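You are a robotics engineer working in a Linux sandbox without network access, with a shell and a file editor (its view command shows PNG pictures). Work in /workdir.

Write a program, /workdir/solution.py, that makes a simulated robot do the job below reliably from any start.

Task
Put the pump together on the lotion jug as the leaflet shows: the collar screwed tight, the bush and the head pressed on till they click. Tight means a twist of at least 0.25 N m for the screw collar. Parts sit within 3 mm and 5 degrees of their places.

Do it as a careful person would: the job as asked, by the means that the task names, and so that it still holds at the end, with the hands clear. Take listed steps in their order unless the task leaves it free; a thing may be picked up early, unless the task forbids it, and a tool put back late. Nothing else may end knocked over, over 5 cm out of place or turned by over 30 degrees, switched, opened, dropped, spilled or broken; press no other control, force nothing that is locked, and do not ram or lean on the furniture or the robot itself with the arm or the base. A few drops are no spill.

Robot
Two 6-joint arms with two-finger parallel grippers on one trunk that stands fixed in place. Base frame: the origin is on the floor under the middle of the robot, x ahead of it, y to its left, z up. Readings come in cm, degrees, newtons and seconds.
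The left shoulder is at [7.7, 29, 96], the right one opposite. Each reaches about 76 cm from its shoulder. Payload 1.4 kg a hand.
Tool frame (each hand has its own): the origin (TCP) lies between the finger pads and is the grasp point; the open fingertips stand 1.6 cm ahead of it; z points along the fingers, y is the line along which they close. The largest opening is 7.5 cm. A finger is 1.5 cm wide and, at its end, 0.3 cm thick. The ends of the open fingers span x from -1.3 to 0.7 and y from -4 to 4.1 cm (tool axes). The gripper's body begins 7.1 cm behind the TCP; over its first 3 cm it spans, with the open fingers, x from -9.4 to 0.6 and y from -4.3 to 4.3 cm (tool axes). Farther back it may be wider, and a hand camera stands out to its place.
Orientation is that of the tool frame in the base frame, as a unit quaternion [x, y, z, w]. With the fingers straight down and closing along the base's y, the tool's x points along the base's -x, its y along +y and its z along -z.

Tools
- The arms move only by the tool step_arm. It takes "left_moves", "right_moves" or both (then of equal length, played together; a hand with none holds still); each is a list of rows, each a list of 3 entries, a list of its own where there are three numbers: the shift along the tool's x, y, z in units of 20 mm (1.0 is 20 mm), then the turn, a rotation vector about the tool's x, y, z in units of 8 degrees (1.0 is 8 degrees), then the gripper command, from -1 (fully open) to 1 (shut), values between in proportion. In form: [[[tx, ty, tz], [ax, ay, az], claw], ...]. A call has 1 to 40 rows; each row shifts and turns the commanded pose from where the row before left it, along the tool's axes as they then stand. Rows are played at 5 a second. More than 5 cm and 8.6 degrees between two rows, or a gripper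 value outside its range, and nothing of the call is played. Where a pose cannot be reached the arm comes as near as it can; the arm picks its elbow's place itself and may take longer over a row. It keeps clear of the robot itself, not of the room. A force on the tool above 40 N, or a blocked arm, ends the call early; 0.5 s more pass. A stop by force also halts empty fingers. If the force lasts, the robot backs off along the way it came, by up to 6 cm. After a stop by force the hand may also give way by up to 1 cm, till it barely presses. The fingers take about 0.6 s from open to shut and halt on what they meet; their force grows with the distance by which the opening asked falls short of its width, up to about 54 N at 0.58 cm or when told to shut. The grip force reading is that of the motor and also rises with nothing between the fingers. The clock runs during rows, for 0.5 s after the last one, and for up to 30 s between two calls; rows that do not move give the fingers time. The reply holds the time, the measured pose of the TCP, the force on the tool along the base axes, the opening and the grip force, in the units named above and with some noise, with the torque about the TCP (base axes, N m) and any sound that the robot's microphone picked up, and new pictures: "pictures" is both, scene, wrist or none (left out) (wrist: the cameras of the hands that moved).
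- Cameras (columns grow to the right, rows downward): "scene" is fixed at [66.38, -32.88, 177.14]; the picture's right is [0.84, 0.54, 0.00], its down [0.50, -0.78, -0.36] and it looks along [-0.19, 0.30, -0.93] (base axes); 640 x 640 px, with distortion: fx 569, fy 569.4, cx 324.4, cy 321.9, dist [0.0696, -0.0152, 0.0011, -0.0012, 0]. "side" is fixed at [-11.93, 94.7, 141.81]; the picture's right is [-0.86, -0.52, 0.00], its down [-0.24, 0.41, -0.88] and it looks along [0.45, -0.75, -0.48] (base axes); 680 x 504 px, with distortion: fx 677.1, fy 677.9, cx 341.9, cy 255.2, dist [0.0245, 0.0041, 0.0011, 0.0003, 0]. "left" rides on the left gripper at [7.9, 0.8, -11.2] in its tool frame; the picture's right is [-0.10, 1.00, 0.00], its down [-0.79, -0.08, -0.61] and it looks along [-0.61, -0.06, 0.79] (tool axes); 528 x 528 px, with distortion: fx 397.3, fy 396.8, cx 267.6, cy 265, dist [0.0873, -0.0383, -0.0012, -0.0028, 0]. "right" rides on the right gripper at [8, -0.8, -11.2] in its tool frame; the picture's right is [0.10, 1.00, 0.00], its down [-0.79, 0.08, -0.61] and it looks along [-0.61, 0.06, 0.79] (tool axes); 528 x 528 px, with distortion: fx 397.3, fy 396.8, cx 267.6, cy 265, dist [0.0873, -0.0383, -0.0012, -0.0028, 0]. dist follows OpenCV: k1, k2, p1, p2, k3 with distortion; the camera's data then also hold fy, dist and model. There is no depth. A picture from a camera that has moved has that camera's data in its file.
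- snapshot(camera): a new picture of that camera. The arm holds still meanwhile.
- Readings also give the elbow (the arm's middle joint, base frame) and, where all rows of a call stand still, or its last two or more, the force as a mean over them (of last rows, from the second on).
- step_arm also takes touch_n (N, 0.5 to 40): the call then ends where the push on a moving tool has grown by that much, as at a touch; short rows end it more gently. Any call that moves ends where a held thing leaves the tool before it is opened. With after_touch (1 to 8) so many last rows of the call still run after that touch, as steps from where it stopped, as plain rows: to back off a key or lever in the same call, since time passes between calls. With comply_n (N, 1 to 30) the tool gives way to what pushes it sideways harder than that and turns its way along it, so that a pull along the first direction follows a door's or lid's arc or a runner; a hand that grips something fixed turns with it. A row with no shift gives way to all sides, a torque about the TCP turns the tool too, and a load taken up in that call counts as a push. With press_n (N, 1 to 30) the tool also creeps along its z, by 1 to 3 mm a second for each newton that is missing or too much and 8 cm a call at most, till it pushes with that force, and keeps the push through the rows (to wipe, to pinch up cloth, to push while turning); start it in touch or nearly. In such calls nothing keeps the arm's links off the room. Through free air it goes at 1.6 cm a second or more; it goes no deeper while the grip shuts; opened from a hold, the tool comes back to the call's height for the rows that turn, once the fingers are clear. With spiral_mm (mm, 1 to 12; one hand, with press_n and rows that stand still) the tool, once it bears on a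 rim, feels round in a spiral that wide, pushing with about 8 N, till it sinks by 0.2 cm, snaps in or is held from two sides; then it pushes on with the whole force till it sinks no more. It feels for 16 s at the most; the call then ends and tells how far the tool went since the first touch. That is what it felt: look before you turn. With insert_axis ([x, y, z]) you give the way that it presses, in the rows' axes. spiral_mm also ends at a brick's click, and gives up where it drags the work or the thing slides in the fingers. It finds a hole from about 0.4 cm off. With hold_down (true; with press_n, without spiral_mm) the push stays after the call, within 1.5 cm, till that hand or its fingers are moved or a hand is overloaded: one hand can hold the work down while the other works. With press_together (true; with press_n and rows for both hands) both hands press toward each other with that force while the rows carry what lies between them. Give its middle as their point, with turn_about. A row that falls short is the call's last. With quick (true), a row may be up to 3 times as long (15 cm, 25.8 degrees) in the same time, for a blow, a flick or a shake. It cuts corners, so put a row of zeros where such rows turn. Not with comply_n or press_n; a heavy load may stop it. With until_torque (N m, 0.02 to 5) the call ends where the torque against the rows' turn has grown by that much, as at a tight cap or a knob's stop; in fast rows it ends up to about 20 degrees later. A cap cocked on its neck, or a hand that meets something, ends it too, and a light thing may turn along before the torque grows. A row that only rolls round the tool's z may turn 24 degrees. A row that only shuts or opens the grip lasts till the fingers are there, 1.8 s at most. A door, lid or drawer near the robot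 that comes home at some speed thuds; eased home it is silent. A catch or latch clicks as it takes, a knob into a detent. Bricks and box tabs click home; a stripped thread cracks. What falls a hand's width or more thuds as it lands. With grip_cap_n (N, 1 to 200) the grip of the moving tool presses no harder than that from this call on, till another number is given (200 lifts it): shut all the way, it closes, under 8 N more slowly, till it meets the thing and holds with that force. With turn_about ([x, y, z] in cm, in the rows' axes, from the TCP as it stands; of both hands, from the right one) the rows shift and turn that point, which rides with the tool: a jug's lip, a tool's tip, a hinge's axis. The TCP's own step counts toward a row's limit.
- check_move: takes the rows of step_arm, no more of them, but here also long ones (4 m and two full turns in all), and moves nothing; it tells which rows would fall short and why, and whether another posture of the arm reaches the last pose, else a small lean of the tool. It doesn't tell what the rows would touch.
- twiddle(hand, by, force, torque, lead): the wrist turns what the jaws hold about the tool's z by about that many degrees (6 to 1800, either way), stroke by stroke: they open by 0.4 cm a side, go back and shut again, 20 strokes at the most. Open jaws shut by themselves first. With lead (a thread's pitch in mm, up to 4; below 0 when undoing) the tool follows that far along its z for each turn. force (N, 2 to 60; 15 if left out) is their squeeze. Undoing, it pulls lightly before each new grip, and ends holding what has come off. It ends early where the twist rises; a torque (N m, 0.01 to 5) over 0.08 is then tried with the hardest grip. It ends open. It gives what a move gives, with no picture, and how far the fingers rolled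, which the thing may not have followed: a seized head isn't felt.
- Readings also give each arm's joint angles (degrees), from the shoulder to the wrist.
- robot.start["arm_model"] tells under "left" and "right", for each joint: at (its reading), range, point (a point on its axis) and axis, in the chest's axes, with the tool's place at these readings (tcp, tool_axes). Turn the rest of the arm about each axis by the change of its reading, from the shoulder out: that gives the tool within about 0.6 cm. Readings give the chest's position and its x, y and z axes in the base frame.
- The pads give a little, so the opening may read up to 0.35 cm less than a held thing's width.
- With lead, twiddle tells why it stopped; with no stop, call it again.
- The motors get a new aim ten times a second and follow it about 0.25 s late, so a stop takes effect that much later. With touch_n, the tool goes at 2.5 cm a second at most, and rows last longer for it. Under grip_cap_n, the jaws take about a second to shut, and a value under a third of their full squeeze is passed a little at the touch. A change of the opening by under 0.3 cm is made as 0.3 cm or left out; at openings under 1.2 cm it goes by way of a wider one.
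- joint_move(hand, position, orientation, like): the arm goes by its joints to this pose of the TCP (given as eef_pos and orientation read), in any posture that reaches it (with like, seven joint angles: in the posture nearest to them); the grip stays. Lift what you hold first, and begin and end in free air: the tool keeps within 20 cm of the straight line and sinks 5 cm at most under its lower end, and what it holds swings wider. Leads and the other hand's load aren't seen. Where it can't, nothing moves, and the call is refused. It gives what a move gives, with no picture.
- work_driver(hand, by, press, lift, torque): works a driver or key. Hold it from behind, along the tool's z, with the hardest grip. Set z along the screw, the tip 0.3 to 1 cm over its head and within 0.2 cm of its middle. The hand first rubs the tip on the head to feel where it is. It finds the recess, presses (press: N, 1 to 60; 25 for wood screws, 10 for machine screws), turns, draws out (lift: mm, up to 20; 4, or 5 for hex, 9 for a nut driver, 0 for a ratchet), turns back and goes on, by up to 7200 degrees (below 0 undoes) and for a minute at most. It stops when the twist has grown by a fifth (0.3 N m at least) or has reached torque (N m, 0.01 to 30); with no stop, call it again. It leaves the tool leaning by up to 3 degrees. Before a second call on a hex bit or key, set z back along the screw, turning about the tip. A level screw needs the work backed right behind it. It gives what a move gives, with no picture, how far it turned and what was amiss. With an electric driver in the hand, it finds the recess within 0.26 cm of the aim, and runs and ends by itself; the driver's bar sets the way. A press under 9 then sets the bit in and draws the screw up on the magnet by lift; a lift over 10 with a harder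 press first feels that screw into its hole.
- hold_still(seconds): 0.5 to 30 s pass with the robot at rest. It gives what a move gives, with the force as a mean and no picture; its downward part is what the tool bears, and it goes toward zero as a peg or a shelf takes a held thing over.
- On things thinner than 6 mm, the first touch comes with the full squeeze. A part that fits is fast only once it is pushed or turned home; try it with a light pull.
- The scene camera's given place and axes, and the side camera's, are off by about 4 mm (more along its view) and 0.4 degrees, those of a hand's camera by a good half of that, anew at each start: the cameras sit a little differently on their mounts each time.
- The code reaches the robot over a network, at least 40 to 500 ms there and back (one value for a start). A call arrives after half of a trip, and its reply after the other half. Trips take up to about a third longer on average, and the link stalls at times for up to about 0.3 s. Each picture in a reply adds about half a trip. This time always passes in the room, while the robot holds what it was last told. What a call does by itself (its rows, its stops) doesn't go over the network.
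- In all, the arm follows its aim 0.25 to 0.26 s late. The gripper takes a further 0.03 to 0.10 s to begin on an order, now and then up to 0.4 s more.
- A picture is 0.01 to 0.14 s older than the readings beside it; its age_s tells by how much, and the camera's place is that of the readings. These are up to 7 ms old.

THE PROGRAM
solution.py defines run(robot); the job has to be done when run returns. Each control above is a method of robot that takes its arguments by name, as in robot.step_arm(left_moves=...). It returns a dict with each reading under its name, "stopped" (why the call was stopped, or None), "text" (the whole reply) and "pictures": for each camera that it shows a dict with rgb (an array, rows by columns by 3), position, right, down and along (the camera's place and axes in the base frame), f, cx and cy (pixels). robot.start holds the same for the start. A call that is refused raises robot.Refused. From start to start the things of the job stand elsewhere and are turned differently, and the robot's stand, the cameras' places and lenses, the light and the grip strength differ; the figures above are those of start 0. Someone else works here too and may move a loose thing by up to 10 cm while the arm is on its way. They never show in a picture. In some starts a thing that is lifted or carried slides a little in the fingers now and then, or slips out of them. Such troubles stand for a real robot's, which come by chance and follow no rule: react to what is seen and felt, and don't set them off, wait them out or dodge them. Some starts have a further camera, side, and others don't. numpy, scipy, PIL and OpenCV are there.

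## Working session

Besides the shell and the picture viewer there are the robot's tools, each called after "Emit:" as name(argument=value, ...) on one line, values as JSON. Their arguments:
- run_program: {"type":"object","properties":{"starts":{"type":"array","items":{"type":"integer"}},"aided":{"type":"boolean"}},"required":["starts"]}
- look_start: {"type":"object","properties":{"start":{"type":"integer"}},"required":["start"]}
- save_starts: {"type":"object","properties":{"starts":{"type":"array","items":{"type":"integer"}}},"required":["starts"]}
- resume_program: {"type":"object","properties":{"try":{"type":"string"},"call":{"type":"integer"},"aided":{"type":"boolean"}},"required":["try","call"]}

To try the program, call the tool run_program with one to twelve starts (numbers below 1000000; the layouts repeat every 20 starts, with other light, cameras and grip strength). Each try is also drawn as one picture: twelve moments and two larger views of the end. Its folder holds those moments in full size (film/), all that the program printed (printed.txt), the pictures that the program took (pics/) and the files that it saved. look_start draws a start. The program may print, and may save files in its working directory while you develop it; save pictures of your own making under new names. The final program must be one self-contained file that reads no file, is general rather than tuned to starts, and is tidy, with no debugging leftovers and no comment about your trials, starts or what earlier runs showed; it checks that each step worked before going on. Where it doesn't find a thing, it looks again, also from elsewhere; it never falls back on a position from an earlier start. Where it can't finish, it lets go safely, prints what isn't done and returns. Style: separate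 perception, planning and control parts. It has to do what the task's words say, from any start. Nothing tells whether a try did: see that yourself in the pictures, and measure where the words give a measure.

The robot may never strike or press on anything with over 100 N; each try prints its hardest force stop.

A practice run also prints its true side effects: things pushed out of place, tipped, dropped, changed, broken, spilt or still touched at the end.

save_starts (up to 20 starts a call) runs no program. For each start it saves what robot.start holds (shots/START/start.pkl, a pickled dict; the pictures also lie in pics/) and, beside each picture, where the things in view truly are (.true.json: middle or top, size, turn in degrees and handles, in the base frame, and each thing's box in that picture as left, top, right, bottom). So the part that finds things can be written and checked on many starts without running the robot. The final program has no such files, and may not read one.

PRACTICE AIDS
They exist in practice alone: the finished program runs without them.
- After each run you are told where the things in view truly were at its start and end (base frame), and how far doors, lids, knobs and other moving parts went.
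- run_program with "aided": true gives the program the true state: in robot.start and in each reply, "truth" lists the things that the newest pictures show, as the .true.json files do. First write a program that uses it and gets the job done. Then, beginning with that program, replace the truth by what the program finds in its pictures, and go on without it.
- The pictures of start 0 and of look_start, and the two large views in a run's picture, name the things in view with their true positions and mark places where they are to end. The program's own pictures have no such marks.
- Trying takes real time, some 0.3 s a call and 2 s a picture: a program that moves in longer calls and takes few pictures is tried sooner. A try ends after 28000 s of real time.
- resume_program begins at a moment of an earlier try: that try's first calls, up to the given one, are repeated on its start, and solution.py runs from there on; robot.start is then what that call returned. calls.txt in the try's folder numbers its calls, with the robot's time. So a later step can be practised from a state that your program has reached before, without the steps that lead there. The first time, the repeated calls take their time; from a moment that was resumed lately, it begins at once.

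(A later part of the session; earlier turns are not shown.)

```bash
cd /workdir; ls -la . src dev runs; wc -l src/*.py dev/*.py
```

```text
.:
total 48
drwxr-xr-x  8 agent agent 4096 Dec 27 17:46 .
drwxr-xr-x 22 root  root  4096 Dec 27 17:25 ..
drwxr-xr-x  2 agent agent 4096 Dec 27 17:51 dev
drwxr-xr-x  2 agent agent 4096 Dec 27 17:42 pics
drwxr-xr-x 10 agent agent 4096 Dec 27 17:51 runs
drwxr-xr-x 22 agent agent 4096 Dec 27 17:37 shots
-rw-r--r--  1 agent agent 5863 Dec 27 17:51 solution.py
drwxr-xr-x  2 agent agent 4096 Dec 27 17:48 src
drwxr-xr-x  3 agent agent 4096 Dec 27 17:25 start0
-rw-r--r--  1 agent agent  466 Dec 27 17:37 tab.py

dev:
total 20088
drwxr-xr-x 2 agent agent     4096 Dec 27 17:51 .
drwxr-xr-x 8 agent agent     4096 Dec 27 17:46 ..
-rw-r--r-- 1 agent agent     1329 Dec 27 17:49 ba.py
-rw-r--r-- 1 agent agent     7800 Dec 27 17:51 ba_cache.pkl
-rw-r--r-- 1 agent agent 20485328 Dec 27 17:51 ba_out.pkl
-rw-r--r-- 1 agent agent     1988 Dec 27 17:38 base.py
-rw-r--r-- 1 agent agent     2315 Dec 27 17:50 fitfinger.py
-rw-r--r-- 1 agent agent     4878 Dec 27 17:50 fitshapes.py
-rw-r--r-- 1 agent agent     2155 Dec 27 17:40 kin.py
-rw-r--r-- 1 agent agent      815 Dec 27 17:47 lib.py
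-rw-r--r-- 1 agent agent     4831 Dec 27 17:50 models.py
-rw-r--r-- 1 agent agent     6784 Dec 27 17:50 mounts.pkl
-rw-r--r-- 1 agent agent     3015 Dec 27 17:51 params.json
-rw-r--r-- 1 agent agent      315 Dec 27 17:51 showba.py
-rw-r--r-- 1 agent agent      532 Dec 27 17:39 t1.py
-rw-r--r-- 1 agent agent      599 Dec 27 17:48 t2.py
-rw-r--r-- 1 agent agent     1117 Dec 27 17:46 viz.py

runs:
total 40
drwxr-xr-x 10 agent agent 4096 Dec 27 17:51 .
drwxr-xr-x  8 agent agent 4096 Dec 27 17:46 ..
drwxr-xr-x  4 agent agent 4096 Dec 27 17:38 002_start0
drwxr-xr-x  4 agent agent 4096 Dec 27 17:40 003_start10
drwxr-xr-x  4 agent agent 4096 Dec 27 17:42 004_start0
drwxr-xr-x  4 agent agent 4096 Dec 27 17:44 005_start0
drwxr-xr-x  4 agent agent 4096 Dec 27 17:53 006_start16
drwxr-xr-x  4 agent agent 4096 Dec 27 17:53 006_start2
drwxr-xr-x  4 agent agent 4096 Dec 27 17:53 006_start5
drwxr-xr-x  4 agent agent 4096 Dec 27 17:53 006_start8

src:
total 40
drwxr-xr-x 2 agent agent  4096 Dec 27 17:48 .
drwxr-xr-x 8 agent agent  4096 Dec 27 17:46 ..
-rw-r--r-- 1 agent agent   147 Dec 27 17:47 _head.py
-rw-r--r-- 1 agent agent 11556 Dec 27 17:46 a_geometry.py
-rw-r--r-- 1 agent agent  2773 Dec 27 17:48 c_kinematics.py
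-rw-r--r-- 1 agent agent 11696 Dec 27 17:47 d_view.py
    6 src/_head.py
  279 src/a_geometry.py
   62 src/c_kinematics.py
  224 src/d_view.py
   28 dev/ba.py
   38 dev/base.py
   45 dev/fitfinger.py
   84 dev/fitshapes.py
   46 dev/kin.py
   18 dev/lib.py
   64 dev/models.py
    9 dev/showba.py
   10 dev/t1.py
   15 dev/t2.py
   17 dev/viz.py
  945 total
```

```bash
cd /workdir; cat src/_head.py src/a_geometry.py src/c_kinematics.py
```

```text
from dataclasses import dataclass

import cv2
import numpy as np
from scipy.spatial import ConvexHull
from scipy.spatial.transform import Rotation
# ======================================================================================
# Geometry: frames and solids (lengths in cm, angles in radians unless named otherwise)
# ======================================================================================

UP = np.array([0.0, 0.0, 1.0])
DEG = np.pi / 180


def unit(v):
    v = np.asarray(v, float)
    return v / np.maximum(np.linalg.norm(v, axis=-1, keepdims=True), 1e-12)


def skew(v):
    return np.array([[0, -v[2], v[1]], [v[2], 0, -v[0]], [-v[1], v[0], 0.0]])


def rot(vector):
    return cv2.Rodrigues(np.asarray(vector, float))[0]


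def rot_vector(R):
    return Rotation.from_matrix(R[:3, :3]).as_rotvec()


def rot_between(a, b):
    """The smallest rotation that takes direction a to direction b."""
    a, b = unit(a), unit(b)
    axis = np.cross(a, b)
    if np.linalg.norm(axis) < 1e-9:
        axis = np.cross(a, [0.6, 0.8, 0.01])
    return rot(unit(axis) * angle_between(a, b))


def angle_between(a, b):
    return float(np.arccos(np.clip(unit(a) @ unit(b), -1, 1)))


def wrap(angle):
    return (angle + np.pi) % (2 * np.pi) - np.pi


def heading(v):
    return float(np.arctan2(v[1], v[0]))


def frame(p=(0, 0, 0), R=None):
    T = np.eye(4)
    T[:3, 3] = p
    if R is not None:
        T[:3, :3] = R
    return T


def spin(angle, axis=UP):
    return frame(R=rot(np.asarray(axis) * angle))


def inv(T):
    return frame(-T[:3, :3].T @ T[:3, 3], T[:3, :3].T)


def apply(T, points):
    return np.asarray(points) @ T[:3, :3].T + T[:3, 3]


def nudge(T, step):
    """T shifted by step[:3] and turned by step[3:] about its own origin, in its parent's axes."""
    return frame(T[:3, 3] + step[:3], rot(step[3:]) @ T[:3, :3])


def gap(A, B):
    """The step that nudges A onto B."""
    return np.r_[B[:3, 3] - A[:3, 3], rot_vector(B[:3, :3] @ A[:3, :3].T)]


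def blend(A, B, share):
    return nudge(A, gap(A, B) * share)


def along(a, b, spacing):
    """Shares of the way from a to b, about a spacing apart."""
    n = max(1, int(round(np.linalg.norm(np.subtract(b, a)) / spacing)))
    return (np.arange(n) + 0.5) / n


class Lathe:
    """A turned solid, from an anticlockwise (radius, height) profile; a slot may open toward +x."""

    SIDES, CELL, MARGIN = 48, 0.02, 0.6

    def __init__(self, profile, place=None, slot=0.0):
        self.profile = np.array(profile, float)
        self.place = np.eye(4) if place is None else place
        self.back, self.slot = inv(self.place), slot
        r, z = self.profile.T
        self.centre = apply(self.place, [0, 0, (z.min() + z.max()) / 2])
        self.radius = float(np.hypot(r, z - (z.min() + z.max()) / 2).max())
        self.low = np.array([0.0, z.min() - self.MARGIN])
        self.high = np.array([r.max(), z.max()]) + self.MARGIN
        self.field = self._distance_field()
        self.angles = np.linspace(slot, 2 * np.pi - slot, self.SIDES + 1)

    def _distance_field(self):
        r, z = (np.arange(a, b + self.CELL, self.CELL) for a, b in zip(self.low, self.high))
        grid = np.stack(np.meshgrid(r + 1e-4, z + 1e-4, indexing="ij"), -1)
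        nearest, inside = np.full(grid.shape[:2], np.inf), np.zeros(grid.shape[:2], bool)
        for a, b in zip(self.profile, np.roll(self.profile, -1, 0)):
            if a[0] == b[0] == 0:
                continue
            share = np.clip((grid - a) @ (b - a) / ((b - a) @ (b - a)), 0, 1)
            nearest = np.minimum(nearest, np.linalg.norm(grid - a - share[..., None] * (b - a), axis=-1))
            if a[1] != b[1]:
                across = a[0] + (grid[..., 1] - a[1]) * (b[0] - a[0]) / (b[1] - a[1])
                inside ^= ((a[1] > grid[..., 1]) != (b[1] > grid[..., 1])) & (grid[..., 0] < across)
        return np.where(inside, -nearest, nearest)

    def distance(self, points):
        p = apply(self.back, points)
        r, z = np.hypot(p[..., 0], p[..., 1]), p[..., 2]
        rc, zc = np.minimum(r, self.high[0]), np.clip(z, self.low[1], self.high[1])
        d = self.field[(rc / self.CELL + 0.5).astype(int), ((zc - self.low[1]) / self.CELL + 0.5).astype(int)]
        d = d + np.hypot(r - rc, z - zc)
        if self.slot:
            d = np.maximum(d, p[..., 0] * np.sin(self.slot) - np.abs(p[..., 1]) * np.cos(self.slot))
        return d

    def blocks(self, points, eye):
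        """Which of the points the solid hides from the eye."""
        length = np.linalg.norm(eye - points, axis=1)
        ways = (eye - points) / length[:, None]
        middle = np.sum((self.centre - points) * ways, 1)
        square = self.radius ** 2 - np.sum((self.centre - points) ** 2, 1) + middle ** 2
        half = np.sqrt(np.maximum(square, 0))
        first, last = np.maximum(middle - half, 0), np.minimum(middle + half, length)
        hidden = np.zeros(len(points), bool)
        live = np.flatnonzero(first < last)
        at = first[live]
        while len(live):
            d = self.distance(points[live] + ways[live] * at[:, None])
            hidden[live[d < -0.025]] = True
            at = at + np.maximum(d, 0.07)
            go_on = (d >= -0.025) & (at < last[live])
            live, at = live[go_on], at[go_on]
        return hidden

    def _turned(self, rz, angles):
        return np.column_stack([rz[0] * np.cos(angles), rz[0] * np.sin(angles), np.full(len(angles), rz[1])])

    def _sides(self):
        ends = np.roll(self.profile, -1, 0)
        return self.profile, ends, unit((ends - self.profile) @ [[0, -1], [1, 0]])

    def edges(self, spacing):
        """Rows of point, tangent and the two normals that meet there."""
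        starts, ends, normals = self._sides()
        rows, half = [], (self.angles[1] - self.angles[0]) / 2
        for i, (a, b, n) in enumerate(zip(starts, ends, normals)):
            if a[0] > 0:
                span = self.angles[-1] - self.angles[0]
                t = self.angles[0] + span * along(0, span * a[0], spacing)
                rows.append([self._turned(a, t), self._turned((1, 0), t + np.pi / 2),
                             self._turned(normals[i - 1], t), self._turned(n, t)])
            if abs(n[0]) < 0.05 or a[0] == b[0] == 0:
                continue
            t = self.angles if self.slot else self.angles[1:]
            before, after = self._turned(n, t - half), self._turned(n, t + half)
            if self.slot:
                before[0], after[-1] = self._turned((1, 0), t[[0, -1]] + [-np.pi / 2, np.pi / 2])
            for share in along(a, b, spacing):
                rows.append([self._turned(a + share * (b - a), t), self._turned(unit(b - a), t), before, after])
        rows = np.concatenate([np.stack(row, 1) for row in rows]) @ self.place[:3, :3].T
        rows[:, 0] += self.place[:3, 3]
        return rows

    def skin(self, spacing):
        """Rows of surface point and normal."""
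        rows, span = [], self.angles[-1] - self.angles[0]
        for a, b, n in zip(*self._sides()):
            for share in along(a, b, spacing) if a[0] + b[0] > 0 else []:
                rz = a + share * (b - a)
                t = self.angles[0] + span * along(0, span * rz[0], spacing)
                rows.append(np.stack([self._turned(rz, t), self._turned(n, t)], 1))
        rows = np.concatenate(rows) @ self.place[:3, :3].T
        rows[:, 0] += self.place[:3, 3]
        return rows

    def corners(self):
        return apply(self.place, np.concatenate([self._turned(rz, self.angles[::2]) for rz in self.profile]))


class Hull:
    """The convex solid spanned by some points."""

    def __init__(self, points):
        self.hull = ConvexHull(np.array(points, float))
        self.planes = np.unique(self.hull.equations.round(5), axis=0)
        self.centre = (self.hull.min_bound + self.hull.max_bound) / 2
        self.radius = float(np.linalg.norm(self.hull.points - self.centre, axis=1).max())

    def distance(self, points):
        return (points @ self.planes[:, :3].T + self.planes[:, 3]).max(-1)

    def blocks(self, points, eye):
        here = points @ self.planes[:, :3].T + self.planes[:, 3] + 0.02
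        there = self.planes[:, :3] @ eye + self.planes[:, 3] + 0.02
        cut = here / np.where(np.abs(here - there) < 1e-9, 1e-9, here - there)
        enter, leave = np.where(here > 0, cut, 0).max(1), np.where(there > 0, cut, 1).min(1)
        return (enter < leave) & ~((here > 0) & (there > 0)).any(1)

    def edges(self, spacing):
        rows, normals = [], self.hull.equations[:, :3]
        for i, (corners, others) in enumerate(zip(self.hull.simplices, self.hull.neighbors)):
            for k, j in enumerate(others):
                if j > i and normals[i] @ normals[j] < 0.99999:
                    a, b = self.hull.points[np.delete(corners, k)]
                    rows += [[a + s * (b - a), unit(b - a), normals[i], normals[j]] for s in along(a, b, spacing)]
        return np.array(rows)

    def skin(self, spacing):
        rows, random = [], np.random.default_rng(0)
        for corners, plane in zip(self.hull.points[self.hull.simplices], self.hull.equations):
            area = np.linalg.norm(np.cross(corners[1] - corners[0], corners[2] - corners[0])) / 2
            count = int(area / spacing ** 2 + random.random())
            rows += [[p, plane[:3]] for p in random.dirichlet([1, 1, 1], count) @ corners]
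        return np.array(rows).reshape(-1, 2, 3)

    def corners(self):
        return self.hull.points[self.hull.vertices]


def box(xs, ys, zs):
    return Hull([(x, y, z) for x in xs for y in ys for z in zs])


def rod(radius, a, b):
    length = np.linalg.norm(np.subtract(b, a))
    return Lathe([(0, 0), (radius, 0), (radius, length), (0, length)], frame(a, rot_between(UP, np.subtract(b, a))))


def sphere(radius):
    t = np.linspace(0, np.pi, 25)
    return Lathe(np.column_stack([np.sin(t).round(9), -np.cos(t)]) * radius)


class Shape:
    """A union of solids, with its edges and its skin sampled."""

    def __init__(self, solids, spacing=0.12, skin_spacing=0.3):
        self.solids, self.spacing = solids, spacing
        edges = np.concatenate([solid.edges(spacing) for solid in solids])
        self.edges = edges[self.distance(edges[:, 0]) > -0.03]
        self.creased = np.sum(self.edges[:, 2] * self.edges[:, 3], 1) < np.cos(28 * DEG)
        skin = np.concatenate([solid.skin(skin_spacing) for solid in solids])
        self.skin = skin[self.distance(skin[:, 0]) > -0.03]
        self.corners = np.concatenate([solid.corners() for solid in solids])
        self.centre = (self.corners.min(0) + self.corners.max(0)) / 2
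        self.radius = float(np.linalg.norm(self.corners - self.centre, axis=1).max())

    def distance(self, points):
        return np.min([solid.distance(points) for solid in self.solids], axis=0)

    def blocks(self, points, eye):
        hidden = np.zeros(len(points), bool)
        ways = points - eye
        for solid in self.solids:
            share = np.clip(ways @ (solid.centre - eye) / np.sum(ways ** 2, 1), 0, 1)
            near = ~hidden & (np.linalg.norm(eye + share[:, None] * ways - solid.centre, axis=1) < solid.radius)
            if near.any():
                hidden[near] = solid.blocks(points[near], eye)
        return hidden

    def outline(self, eye):
        """The edges that face the eye as a rim or a crease, and which of them are rims."""
        to_eye = eye - self.edges[:, 0]
        first, second = (np.einsum("ij,ij->i", to_eye, self.edges[:, k]) > 0 for k in (2, 3))
        rim = first != second
        chosen = np.flatnonzero(rim | (first & self.creased))
        return chosen, rim[chosen]
# ======================================================================================
# Geometry: the arms
# ======================================================================================

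JOINTS = [0, 1, 3, 4, 5, 6]


def tool_pose(reply, hand):
    return frame(reply[hand + "_eef_pos"], Rotation.from_quat(reply[hand + "_orientation"]).as_matrix())


def joint_angles(reply, hand):
    return np.array(reply[hand + "_joint angles"], float)[JOINTS] * DEG


class Chain:
    """An arm's kinematics as its motors know them."""

    def __init__(self, model, chest):
        self.zero = np.array(model["at"])[JOINTS] * DEG
        self.limits = np.array(model["range"])[JOINTS].T * DEG
        self.points = apply(chest, np.array(model["point"])[JOINTS])
        self.axes = unit(np.array(model["axis"])[JOINTS]) @ chest[:3, :3].T
        self.tool = chest @ frame(model["tcp"], Rotation.from_matrix(np.array(model["tool_axes"]).T).as_matrix())
        self.base = self.points[0]
        self.cross = np.array([skew(axis) for axis in self.axes])
        self.cross2 = self.cross @ self.cross

    def links(self, q):
        """The tool's pose, and a point on and the direction of each joint's axis."""
        angle = (q - self.zero)[:, None, None]
        steps = np.tile(np.eye(4), (6, 1, 1))
        steps[:, :3, :3] += np.sin(angle) * self.cross + (1 - np.cos(angle)) * self.cross2
        steps[:, :3, 3] = self.points - np.einsum("nij,nj->ni", steps[:, :3, :3], self.points)
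        for i in range(1, 6):
            steps[i] = steps[i - 1] @ steps[i]
        turns = steps[:, :3, :3]
        return (steps[5] @ self.tool, np.einsum("nij,nj->ni", turns, self.points) + steps[:, :3, 3],
                np.einsum("nij,nj->ni", turns, self.axes))

    def pose(self, q):
        return self.links(q)[0]

    def jacobian(self, q):
        pose, points, axes = self.links(q)
        return pose, np.hstack([np.cross(axes, pose[:3, 3] - points), axes]).T

    def solve(self, pose, q, margin=3 * DEG):
        """Joint angles near q that reach the pose, or None."""
        weights, last = np.array([1, 1, 1, 20, 20, 20.0]), np.inf
        for _ in range(30):
            here, J = self.jacobian(q)
            error = np.r_[pose[:3, 3] - here[:3, 3], cv2.Rodrigues(pose[:3, :3] @ here[:3, :3].T)[0][:, 0]] * weights
            size = np.linalg.norm(error)
            if size < 0.004:
                return q
            if abs(last - size) < 0.002 * size:
                break
            J, last = J * weights[:, None], size
            step = np.linalg.solve(J.T @ J + 0.2 * min(size, 5) * np.eye(6), J.T @ error)
            q = np.clip(q + step * min(1, 0.5 / np.abs(step).max()), self.limits[0] + margin, self.limits[1] - margin)
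        return None
```

```bash
cd /workdir; cat src/d_view.py dev/models.py dev/lib.py dev/viz.py
```

```text
# ======================================================================================
# Perception 1: pictures, and fitting a shape's outline to them
# ======================================================================================

BINS = 8


class Picture:
    """One picture with its lens. Points are given in the camera's frame."""

    def __init__(self, data):
        self.rgb = np.ascontiguousarray(data["rgb"])
        self.focal = np.array([data["f"], data.get("fy", data["f"])], float)
        self.middle = np.array([data["cx"], data["cy"]], float)
        self.dist = np.array(data.get("dist", np.zeros(5)), float)
        self.size = np.array(self.rgb.shape[1::-1])
        axes = np.column_stack([data["right"], data["down"], data["along"]])
        self.told_pose = frame(data["position"], Rotation.from_matrix(axes).as_matrix())
        self.plain = Relief(self.rgb.astype(np.float32))

    def project(self, points):
        xy = np.clip(points[..., :2] / np.maximum(points[..., 2:], 0.1), -1.1, 1.1)
        x, y = xy[..., 0], xy[..., 1]
        k1, k2, p1, p2, k3 = self.dist
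        r2 = x * x + y * y
        radial = 1 + r2 * (k1 + r2 * (k2 + r2 * k3))
        bent = [x * radial + 2 * p1 * x * y + p2 * (r2 + 2 * x * x),
                y * radial + 2 * p2 * x * y + p1 * (r2 + 2 * y * y)]
        return np.stack(bent, -1) * self.focal + self.middle

    def rays(self, pixels):
        K = np.array([[self.focal[0], 0, self.middle[0]], [0, self.focal[1], self.middle[1]], [0, 0, 1]])
        xy = cv2.undistortPoints(np.array(pixels, float).reshape(-1, 1, 2), K, self.dist)[:, 0]
        return np.column_stack([xy, np.ones(len(xy))])

    def holds(self, pixels, border=2):
        return np.all((pixels >= border) & (pixels <= self.size - 1 - border), axis=-1)

    def flow(self, points, origin):
        """How the points' pixels move with a step (shift, turn about origin) of their body."""
        to_pixel = np.zeros((len(points), 2, 3))
        to_pixel[:, 0, 0] = to_pixel[:, 1, 1] = 1
        to_pixel[:, :, 2] = -points[:, :2] / points[:, 2:]
        to_pixel *= (self.focal / points[:, 2:])[:, :, None]
        return np.concatenate([to_pixel, np.cross((points - origin)[:, None], to_pixel)], 2)


def sample(image, pixels):
    pixels = np.asarray(pixels, np.float32)
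    flat = pixels.reshape(-1, 2)
    rows = np.resize(flat, (len(flat) // 512 + 1, 512, 2))
    values = cv2.remap(image, rows, None, cv2.INTER_LINEAR, borderMode=cv2.BORDER_REPLICATE)
    return values.reshape(-1, *image.shape[2:])[:len(flat)].reshape(pixels.shape[:-1] + image.shape[2:])


class Relief:
    """The slopes of an image, in which edges are sought."""

    def __init__(self, image, floor=None):
        soft = cv2.GaussianBlur(image, (0, 0), 0.6).reshape(*image.shape[:2], -1)
        self.slopes = [cv2.Scharr(soft, cv2.CV_32F, dx, 1 - dx, scale=1 / 32).reshape(soft.shape) for dx in (1, 0)]
        grain = np.median(np.linalg.norm(self.slopes[0][::4, ::4], axis=2))
        self.floor = floor or max(1.6, 1.6 * float(grain))
        self.nearness = {}

    def peaks(self, pixels, normals, reach):
        """Offsets and worth of the clearest edges across each pixel, within reach."""
        offsets = np.arange(-reach - 1, reach + 1.01, 0.5)
        tangents = normals @ [[0, 1], [-1, 0]]
        spots = (pixels[:, None, None] + normals[:, None, None] * offsets[:, None, None]
                 + tangents[:, None, None] * np.array([-1.5, 0, 1.5])[:, None])
        gx, gy = (sample(slope, spots).mean(2) for slope in self.slopes)
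        across, lengthwise = (np.linalg.norm(gx * v[:, None, :1] + gy * v[:, None, 1:], axis=2)
                              for v in (normals, tangents))
        before, here, after = across[:, :-2], across[:, 1:-1], across[:, 2:]
        clear = np.maximum(here - 1.5 * lengthwise[:, 1:-1], 0)
        worth = np.where((here > before) & (here >= after), clear ** 2 / (clear ** 2 + (2 * self.floor) ** 2), 0)
        worth *= np.minimum(1, 0.5 + here / np.maximum(here.max(1, keepdims=True), 1e-6))
        exact = offsets[1:-1] + 0.25 * (after - before) / np.maximum(2 * here - before - after, 1e-6)
        best = np.argsort(-worth, 1)[:, :4]
        return np.take_along_axis(np.clip(exact, -99, 99), best, 1), np.take_along_axis(worth, best, 1)

    def near_edge(self, blur):
        """For each of some directions, how near each pixel is to an edge that lies across it."""
        if not self.nearness:
            gx, gy = self.slopes
            xx, xy, yy = (cv2.blur((a * b).sum(2), (3, 3)) for a, b in ((gx, gx), (gx, gy), (gy, gy)))
            layers = []
            for angle in np.arange(BINS) * np.pi / BINS:
                c, s = np.float32(np.cos(angle)), np.float32(np.sin(angle))
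                across = c * c * xx + 2 * c * s * xy + s * s * yy
                clear = np.maximum(across - 4 * (xx + yy - across), 0)
                layers.append(clear / (clear + np.float32(2.5 * self.floor) ** 2))
            self.nearness[0] = np.array(layers)
        if blur not in self.nearness:
            disc = cv2.getStructuringElement(cv2.MORPH_ELLIPSE, (2 * blur + 1,) * 2)
            self.nearness[blur] = np.array([cv2.GaussianBlur(cv2.dilate(layer, disc), (0, 0), 0.7 * blur)
                                            for layer in self.nearness[0]])
        return self.nearness[blur]


class Outline:
    """The visible edge points of a shape that stands at a pose in the camera's frame."""

    def __init__(self, picture, shape, pose, hidden, most=320):
        eye = inv(pose)[:3, 3]
        chosen, rim = shape.outline(eye)
        points = apply(pose, shape.edges[chosen, 0])
        seen = (points[:, 2] > 3) & picture.holds(picture.project(points))
        chosen, rim, points = chosen[seen], rim[seen], points[seen]
        spacing = shape.spacing * picture.focal[0] / np.median(points[:, 2]) if len(points) else 1
        count = min(int(len(points) * min(1, spacing / 2)), 2 * most)
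        keep = np.random.default_rng(0).permutation(len(points))[:count]
        self.in_frame = len(keep)
        keep = keep[~shape.blocks(shape.edges[chosen[keep], 0], eye)]
        unhidden = len(keep)
        keep = keep[~hidden(points[keep])]
        self.share_seen = len(keep) / max(unhidden, 1)
        keep = keep[:most]
        self.picture, self.index = picture, chosen[keep]
        self.points, self.tangents = shape.edges[self.index, 0], shape.edges[self.index, 1]
        self.rim = rim[keep]
        self.weights = np.where(self.rim, 1.0, 0.6)

    def __len__(self):
        return len(self.points)

    def seen_at(self, pose):
        """Pixels, their normals, and their flow with a step of the pose."""
        points = apply(pose, self.points)
        flow = self.picture.flow(points, pose[:3, 3])
        tangents = unit(np.einsum("nij,nj->ni", flow[:, :, :3], self.tangents @ pose[:3, :3].T))
        return self.picture.project(points), tangents @ [[0, -1], [1, 0]], flow


@dataclass
class Fit:
    """A pose in the camera's frame, and what the picture says about steps from it."""
    pose: np.ndarray
    support: float = 0.0
    count: int = 0
    share_seen: float = 0.0
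    surprise: float = 0.0
    information: np.ndarray = None
    pull: np.ndarray = None


class Fitter:
    """Fits one shape to one picture, given a guess of its pose and that guess's covariance."""

    def __init__(self, picture, relief, shape, guess, covariance, hidden):
        self.picture, self.relief, self.shape, self.hidden = picture, relief, shape, hidden
        self.guess, self.covariance = guess, covariance + 1e-10 * np.eye(6)

    def outline(self, pose):
        return Outline(self.picture, self.shape, pose, self.hidden)

    def best(self, tries=3):
        outline = self.outline(self.guess)
        if len(outline) < 8:
            return Fit(self.guess)
        fits = [self.settle(start, reach) for start, reach in self.starts(outline, tries)]
        return max(fits, key=lambda fit: fit.support - 0.004 * fit.surprise)

    def starts(self, outline, tries):
        """Promising poses, from a random search over what the covariance allows."""
        pixels, normals, flow = (a[:110] for a in outline.seen_at(self.guess))
        weights = outline.weights[:110] / outline.weights[:110].sum()
        root = np.linalg.cholesky(self.covariance)
        sway = np.einsum("ni,nij->nj", normals, flow) @ root
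        _, sizes, modes = np.linalg.svd(sway / np.sqrt(len(sway)), full_matrices=False)
        if sizes[0] < 1.2:
            return [(self.guess, 3)]
        sizes, modes = sizes[sizes > 0.4], modes[sizes > 0.4]
        moves = (flow @ root @ modes.T).reshape(-1, len(modes)).T.astype(np.float32)
        layer = np.round(np.arctan2(normals[:, 1], normals[:, 0]) / np.pi * BINS).astype(int) % BINS
        random = np.random.default_rng(0)
        draws = np.vstack([np.zeros(len(modes)), random.normal(size=(900, len(modes))) * 1.4])
        for blur in [b for b in (8, 4, 2) if b < 0.6 * sizes[0]] + [1]:
            spots = pixels + (draws.astype(np.float32) @ moves).reshape(len(draws), -1, 2)
            spots = np.clip(spots + 0.5, 0, self.picture.size - 1).astype(np.int32)
            score = self.relief.near_edge(blur)[layer, spots[..., 1], spots[..., 0]] @ weights
            ranked = draws[np.argsort(0.004 * np.sum(draws ** 2, 1) - score)]
            leaders = distinct(ranked[:150], sizes, 1.5 * blur + 1, 10)
            jitter = random.normal(size=(len(leaders), 70, len(modes))) * np.minimum(0.6 * blur / sizes, 0.7)
            jitter[:, 0] = 0
            draws = (leaders[:, None] + jitter).reshape(-1, len(modes))
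        return [(nudge(self.guess, root @ modes.T @ draw), 4) for draw in leaders[:tries]]

    def settle(self, pose, reach):
        """Robust least squares between the outline and the nearest clear edges."""
        stiffness = np.linalg.inv(self.covariance)
        fit = Fit(pose)
        for stage, width in enumerate((reach / 2, 1.0, 0.7)):
            if stage < 2:
                outline = self.outline(pose)
            if len(outline) < 8:
                return fit
            pixels, normals, flow = outline.seen_at(pose)
            offsets, worth = self.relief.peaks(pixels, normals, int(np.ceil(2 * width)) + 1)
            worth = worth * self.picture.holds(pixels)[:, None]
            J = np.einsum("ni,nij->nj", normals, flow)
            rows, prior, step = np.arange(len(J)), gap(pose, self.guess), np.zeros(6)
            for _ in range(5):
                match = worth / (1 + ((offsets - (J @ step)[:, None]) / width) ** 2) ** 2
                nearest = match.argmax(1)
                weights = match[rows, nearest] * outline.weights / (1.2 * width) ** 2
                information, pull = (J.T * weights) @ J, (J.T * weights) @ offsets[rows, nearest]
                step = np.linalg.solve(information + stiffness, pull + stiffness @ prior)
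            pose = nudge(pose, step)
        misses = offsets - (J @ step)[:, None]
        hits = (np.minimum(1, 1.5 * worth) * np.exp(-(misses / 1.2) ** 4)).max(1)
        off = gap(self.guess, pose)
        return Fit(pose, float(np.average(hits, weights=outline.weights)), len(outline), outline.share_seen,
                   float(off @ stiffness @ off), information, pull - information @ step)


def distinct(ranked, scales, apart, most):
    """The first rows that lie apart from all those before them."""
    chosen, free = [], np.ones(len(ranked), bool)
    while free.any() and len(chosen) < most:
        chosen.append(ranked[free.argmax()])
        free &= np.linalg.norm((ranked - chosen[-1]) * scales, axis=1) > apart
    return np.array(chosen)
# parametric shapes for offline fitting:  name -> (params, builder)
def rsq(h,r,z,n=8):
    t=np.linspace(0,np.pi/2,n+1); c=np.c_[h-r+r*np.cos(t),h-r+r*np.sin(t)]
    return [(sx*x,sy*y,z) for x,y in c for sx in(1,-1) for sy in(1,-1)]
def at(x,y,z=0): return frame([x,y,z])
def tube(ri,ro,h,x=0,y=0): return Lathe([(ri,0),(ro,0),(ro,h),(ri,h)],at(x,y))
M={}
def model(name,**p):
    def d(f): M[name]=(p,f); return f
    return d
class NS(dict): __getattr__=dict.__getitem__
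@model('neck gasket',ri=1.68)
def _(p): return Shape([Lathe([(p.ri,-.15),(2.2,-.15),(2.2,.15),(p.ri,.15)])],.08,.2)
@model('pump barrel',rt=.5,zt=-2.1,rc=.6,zc=-1.0,r=1.6,zf=5.0,zg=5.25,ri=1.35,rr=1.6,ch=.1,ct=.08)
def _(p): return Shape([Lathe([(0,-6.05),(p.rt-p.ct,-6.05),(p.rt,-6.05+p.ct),(p.rt,p.zt),(p.rc,p.zt),(p.r,p.zc),(p.r,p.zf),(2.2,p.zf),(2.2,p.zg),(p.rr,p.zg),(p.rr,6.05),(p.ri+p.ch,6.05),(p.ri,6.05-p.ch),(p.ri,-.5),(0,-1.5)])])
@model('steel ball')
def _(p): return Shape([sphere(.7)],.06,.15)
@model('blue ball')
def _(p): return Shape([sphere(.6)],.06,.15)
@model('pump piston',r=.9,ri=.65,z1=-2.4,c=.1,cb=.1,ct=.08,R=1.3)
def _(p): return Shape([Lathe([(p.ri,-3.5),(p.R-p.cb,-3.5),(p.R,-3.5+p.cb),(p.R,p.z1-p.c),(p.R-p.c,p.z1),(p.r,p.z1),(p.r,3.5-p.ct),(p.r-p.ct,3.5),(p.ri,3.5)])])
@model('guide bush',ri=.97,r=1.33,z=-.1,c=.1,cb=.1,R=1.6)
def _(p): return Shape([Lathe([(p.ri,-.9),(p.r-p.cb,-.9),(p.r,-.9+p.cb),(p.r,p.z),(p.R,p.z),(p.R,.9-p.c),(p.R-p.c,.9),(p.ri,.9)])],.08,.2)
@model('screw collar',ri=1.66,R=2.68,c=.15,zi=.85,rb=2.25)
def _(p): return Shape([Lathe([(p.rb,-1.15),(p.R,-1.15),(p.R,1.15-p.c),(p.R-p.c,1.15),(p.ri,1.15),(p.ri,p.zi),(p.rb,p.zi)])])
@model('lock clip',ri=.97,R=1.3,slot=.75,L=2.3,t=.13)
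def _(p): return Shape([Lathe([(p.ri,-.98),(p.R,-.98),(p.R,.98),(p.ri,.98)],slot=p.slot),box((-p.L,-1.1),(-p.t,p.t),(-.98,.98))],.08,.2)
@model('pump head',r=1.15,z1=.1,R=1.9,z2=1.05,z3=1.3,rs=.4,x1=4.4,za=.55,zb=.4,x2=5.3,zc=-.5)
def _(p): return Shape([Lathe([(.92,-1.4),(p.r,-1.4),(p.r,p.z1),(p.R,p.z1),(p.R,p.z2),(1.2,p.z3),(0,1.4),(0,.1),(.92,.1)]),rod(p.rs,(1.5,0,p.za),(p.x1,0,p.zb)),rod(p.rs,(p.x1-.1,0,p.zb+.1),(p.x2,0,p.zc))])
@model('lotion jug',ri=1.68,r=2.1,rt=2.2,zr=-2.0,zs=-2.25,rr=2.65,hx=5.2,cr=1.6,zb=-3.9,h1=4.9,z1=-3.3,h2=2.8,z2=-2.4)
def _(p): return Shape([Lathe([(p.ri,-2.5),(p.r,-2.5),(p.r,p.zs),(p.rr,p.zs),(p.rr,p.zr),(p.r,p.zr),(p.r,0),(p.ri,0)]),Hull(rsq(p.hx,p.cr,-11.5)+rsq(p.hx,p.cr,p.zb)+rsq(p.h1,p.cr,p.z1)+rsq(p.h2,p.h2-.1,p.z2))],.12,.5)
@model('jug holder',h=7.5)
def _(p): return Shape([box((-p.h,p.h),(-p.h,p.h),(0,3))],.2,.8)
@model('left board',h=12.8,tx=6,ty=-6,tr=1.0,ti=.55,th=3.4,rx=6,ry=5,rr=1.85,ri=1.4,rh=.4,px=-4,py=8,pr=.8,ph=1.2,sx=-8,sy=1,sr=.65,si=.35,sh=.5,gy=1.3,gw=.25,gl=2.3)
def _(p): return Shape([box((-p.h,p.h),(-p.h,p.h),(-.8,0)),tube(p.ti,p.tr,p.th,p.tx,p.ty),tube(p.ri,p.rr,p.rh,p.rx,p.ry),tube(0,p.pr,p.ph,p.px,p.py),tube(p.si,p.sr,p.sh,p.sx,p.sy)]+[box((-7-p.gl,-7+p.gl),(-7+s*p.gy-p.gw,-7+s*p.gy+p.gw),(0,.8)) for s in(1,-1)],.2,1)
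@model('right board',h=12.8,px=7,py=-6,pr=.88,ph=1.2,sx=-8,sy=-.5,sr=.6,si=.3,sh=.5)
def _(p): return Shape([box((-p.h,p.h),(-p.h,p.h),(-.8,0)),tube(0,p.pr,p.ph,p.px,p.py),tube(p.si,p.sr,p.sh,p.sx,p.sy)],.2,1)
PF='/workdir/dev/params.json'
PAR={n:NS(M[n][0]) for n in M}
if os.path.exists(PF):
    for n,v in json.load(open(PF)).items(): PAR.get(n,{}).update({k:x for k,x in v.items() if k in PAR.get(n,{})})
def build(n): return M[n][1](PAR[n])
def truth_pose(n,t):
    c=np.array(t['centre']);y=t['yaw']*DEG
    if 'board' in n: return frame([c[0],c[1],74.8])@spin(y+np.pi/2)
    if n=='jug holder': return frame([c[0],c[1],74])
    if n=='lotion jug': return frame([c[0],c[1],86.6])
    if n=='pump barrel': return frame(c)@spin(y-np.pi/2)@spin(t['tilt']*DEG,[0,1,0])
    if n=='pump head': return frame(c)@spin(y-np.pi/2)
    if n=='lock clip': return frame(c)@spin(y-np.pi/2)
    return frame(c)
def finger(p,s):
    def H(pts): return Hull([(x,s*t,z) for x,t,z in pts])
    z1=p.z1
    tip=[(p.xn,p.i0,p.zt),(p.xn,p.t0,p.zt),(p.xd,p.i0,p.zt),(p.xd,p.t0,p.zt),(p.xe,p.ie,.3)]
    mid=[(p.xn,p.i1,z1),(p.xm,p.t1,z1),(p.xf,p.i1,z1),(p.xf+.6,.6,z1)]
    top=[(p.xn,p.i2,-6.1),(p.xo,p.t2,-5.1),(p.xo,p.t2,-6.1),(p.xg-1.2,p.i2,-6.1),(-4.5,2.2,-6.1)]
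    return [H(tip+mid),H(mid+top)]
FP=dict(xn=.6,xm=.6,xo=.6,zt=1.6,t0=.23,xd=-.45,xe=-1.5,z1=-1.15,t1=.75,xf=-2.4,t2=2.4,xg=-4.2,i0=0.,ie=.03,i1=.07,i2=.25)
M['finger']=(FP,lambda p:[Shape(finger(p,s),.1,.3) for s in(1,-1)])
PAR['finger']=NS(FP)
if os.path.exists(PF): PAR['finger'].update(json.load(open(PF)).get('finger',{}))
MOUNT={h:frame([7.975,s*.787,z],Rotation.from_matrix([[-s*.0974,-.7869,-.6093],[.9952,-s*.077,-s*.0597],[0,-.6122,.7907]]).as_matrix()) for h,s,z in(('left',1,-11.278),('right',-1,-11.208))}
CARR=Shape([box((-9.4,.75),(-7,7),(-9,-6.0))],1,2)
import glob,pickle,json,sys,time,os
sys.path.insert(0,'/workdir/dev')
from viz import *
for _f in ['/workdir/src/_head.py']+sorted(glob.glob('/workdir/src/[a-z]_*.py')):
    exec(compile(open(_f).read(),_f,'exec'))
np.set_printoptions(precision=2,suppress=True,linewidth=200)
def tool_pose(r,h): return frame(r[h+'_eef_pos'],Rotation.from_quat(r[h+'_orientation']).as_matrix())
def load_start(s): return pickle.load(open(f'/workdir/shots/{s}/start.pkl','rb'))
def truth(s):
    T={}
    for c in ['scene','left','right','side']:
        f=f'/workdir/shots/{s}/pics/000_{c}.true.json'
        if not os.path.exists(f): continue
        for t in json.load(open(f))['things']:
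            n=t['name']
            if n=='parts board': n='left board' if t['size'][2]>3 else 'right board'
            T[n]=t
    return T
import cv2,numpy as np
def crop(rgb,x0,y0,x1,y1,k,grid=0,gamma=0.6):
    im=cv2.warpAffine(np.ascontiguousarray(rgb[:,:,::-1]),np.array([[k,0,-x0*k],[0,k,-y0*k]],float),(int((x1-x0)*k),int((y1-y0)*k)),flags=cv2.INTER_CUBIC)
    im=(255*(im/255.)**gamma).astype('uint8')
    if grid:
        for x in range(-(-x0//grid)*grid,x1,grid):
            cv2.putText(im,str(x),(int((x-x0)*k),12),0,.4,(0,255,255),1)
            for y in range(-(-y0//grid)*grid,y1,grid): cv2.circle(im,(int((x-x0)*k),int((y-y0)*k)),1,(0,0,255),-1)
        for y in range(-(-y0//grid)*grid,y1,grid): cv2.putText(im,str(y),(0,int((y-y0)*k)),0,.4,(0,255,255),1)
    return im
def dots(im,uv,x0,y0,k,c=(0,0,255),r=1):
    for u in uv: cv2.circle(im,(int(round((u[0]-x0)*k*8)),int(round((u[1]-y0)*k*8))),int(r*8),c,-1,cv2.LINE_AA,3)
def sheet(ims,n,path='/workdir/pics/v.png'):
    h=max(i.shape[0] for i in ims);w=max(i.shape[1] for i in ims)
    ims=[np.pad(i,((0,h-i.shape[0]),(0,w-i.shape[1]),(0,0))) for i in ims]
    while len(ims)%n: ims.append(ims[0]*0)
    cv2.imwrite(path,np.vstack([np.hstack(ims[i:i+n]) for i in range(0,len(ims),n)]))
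```

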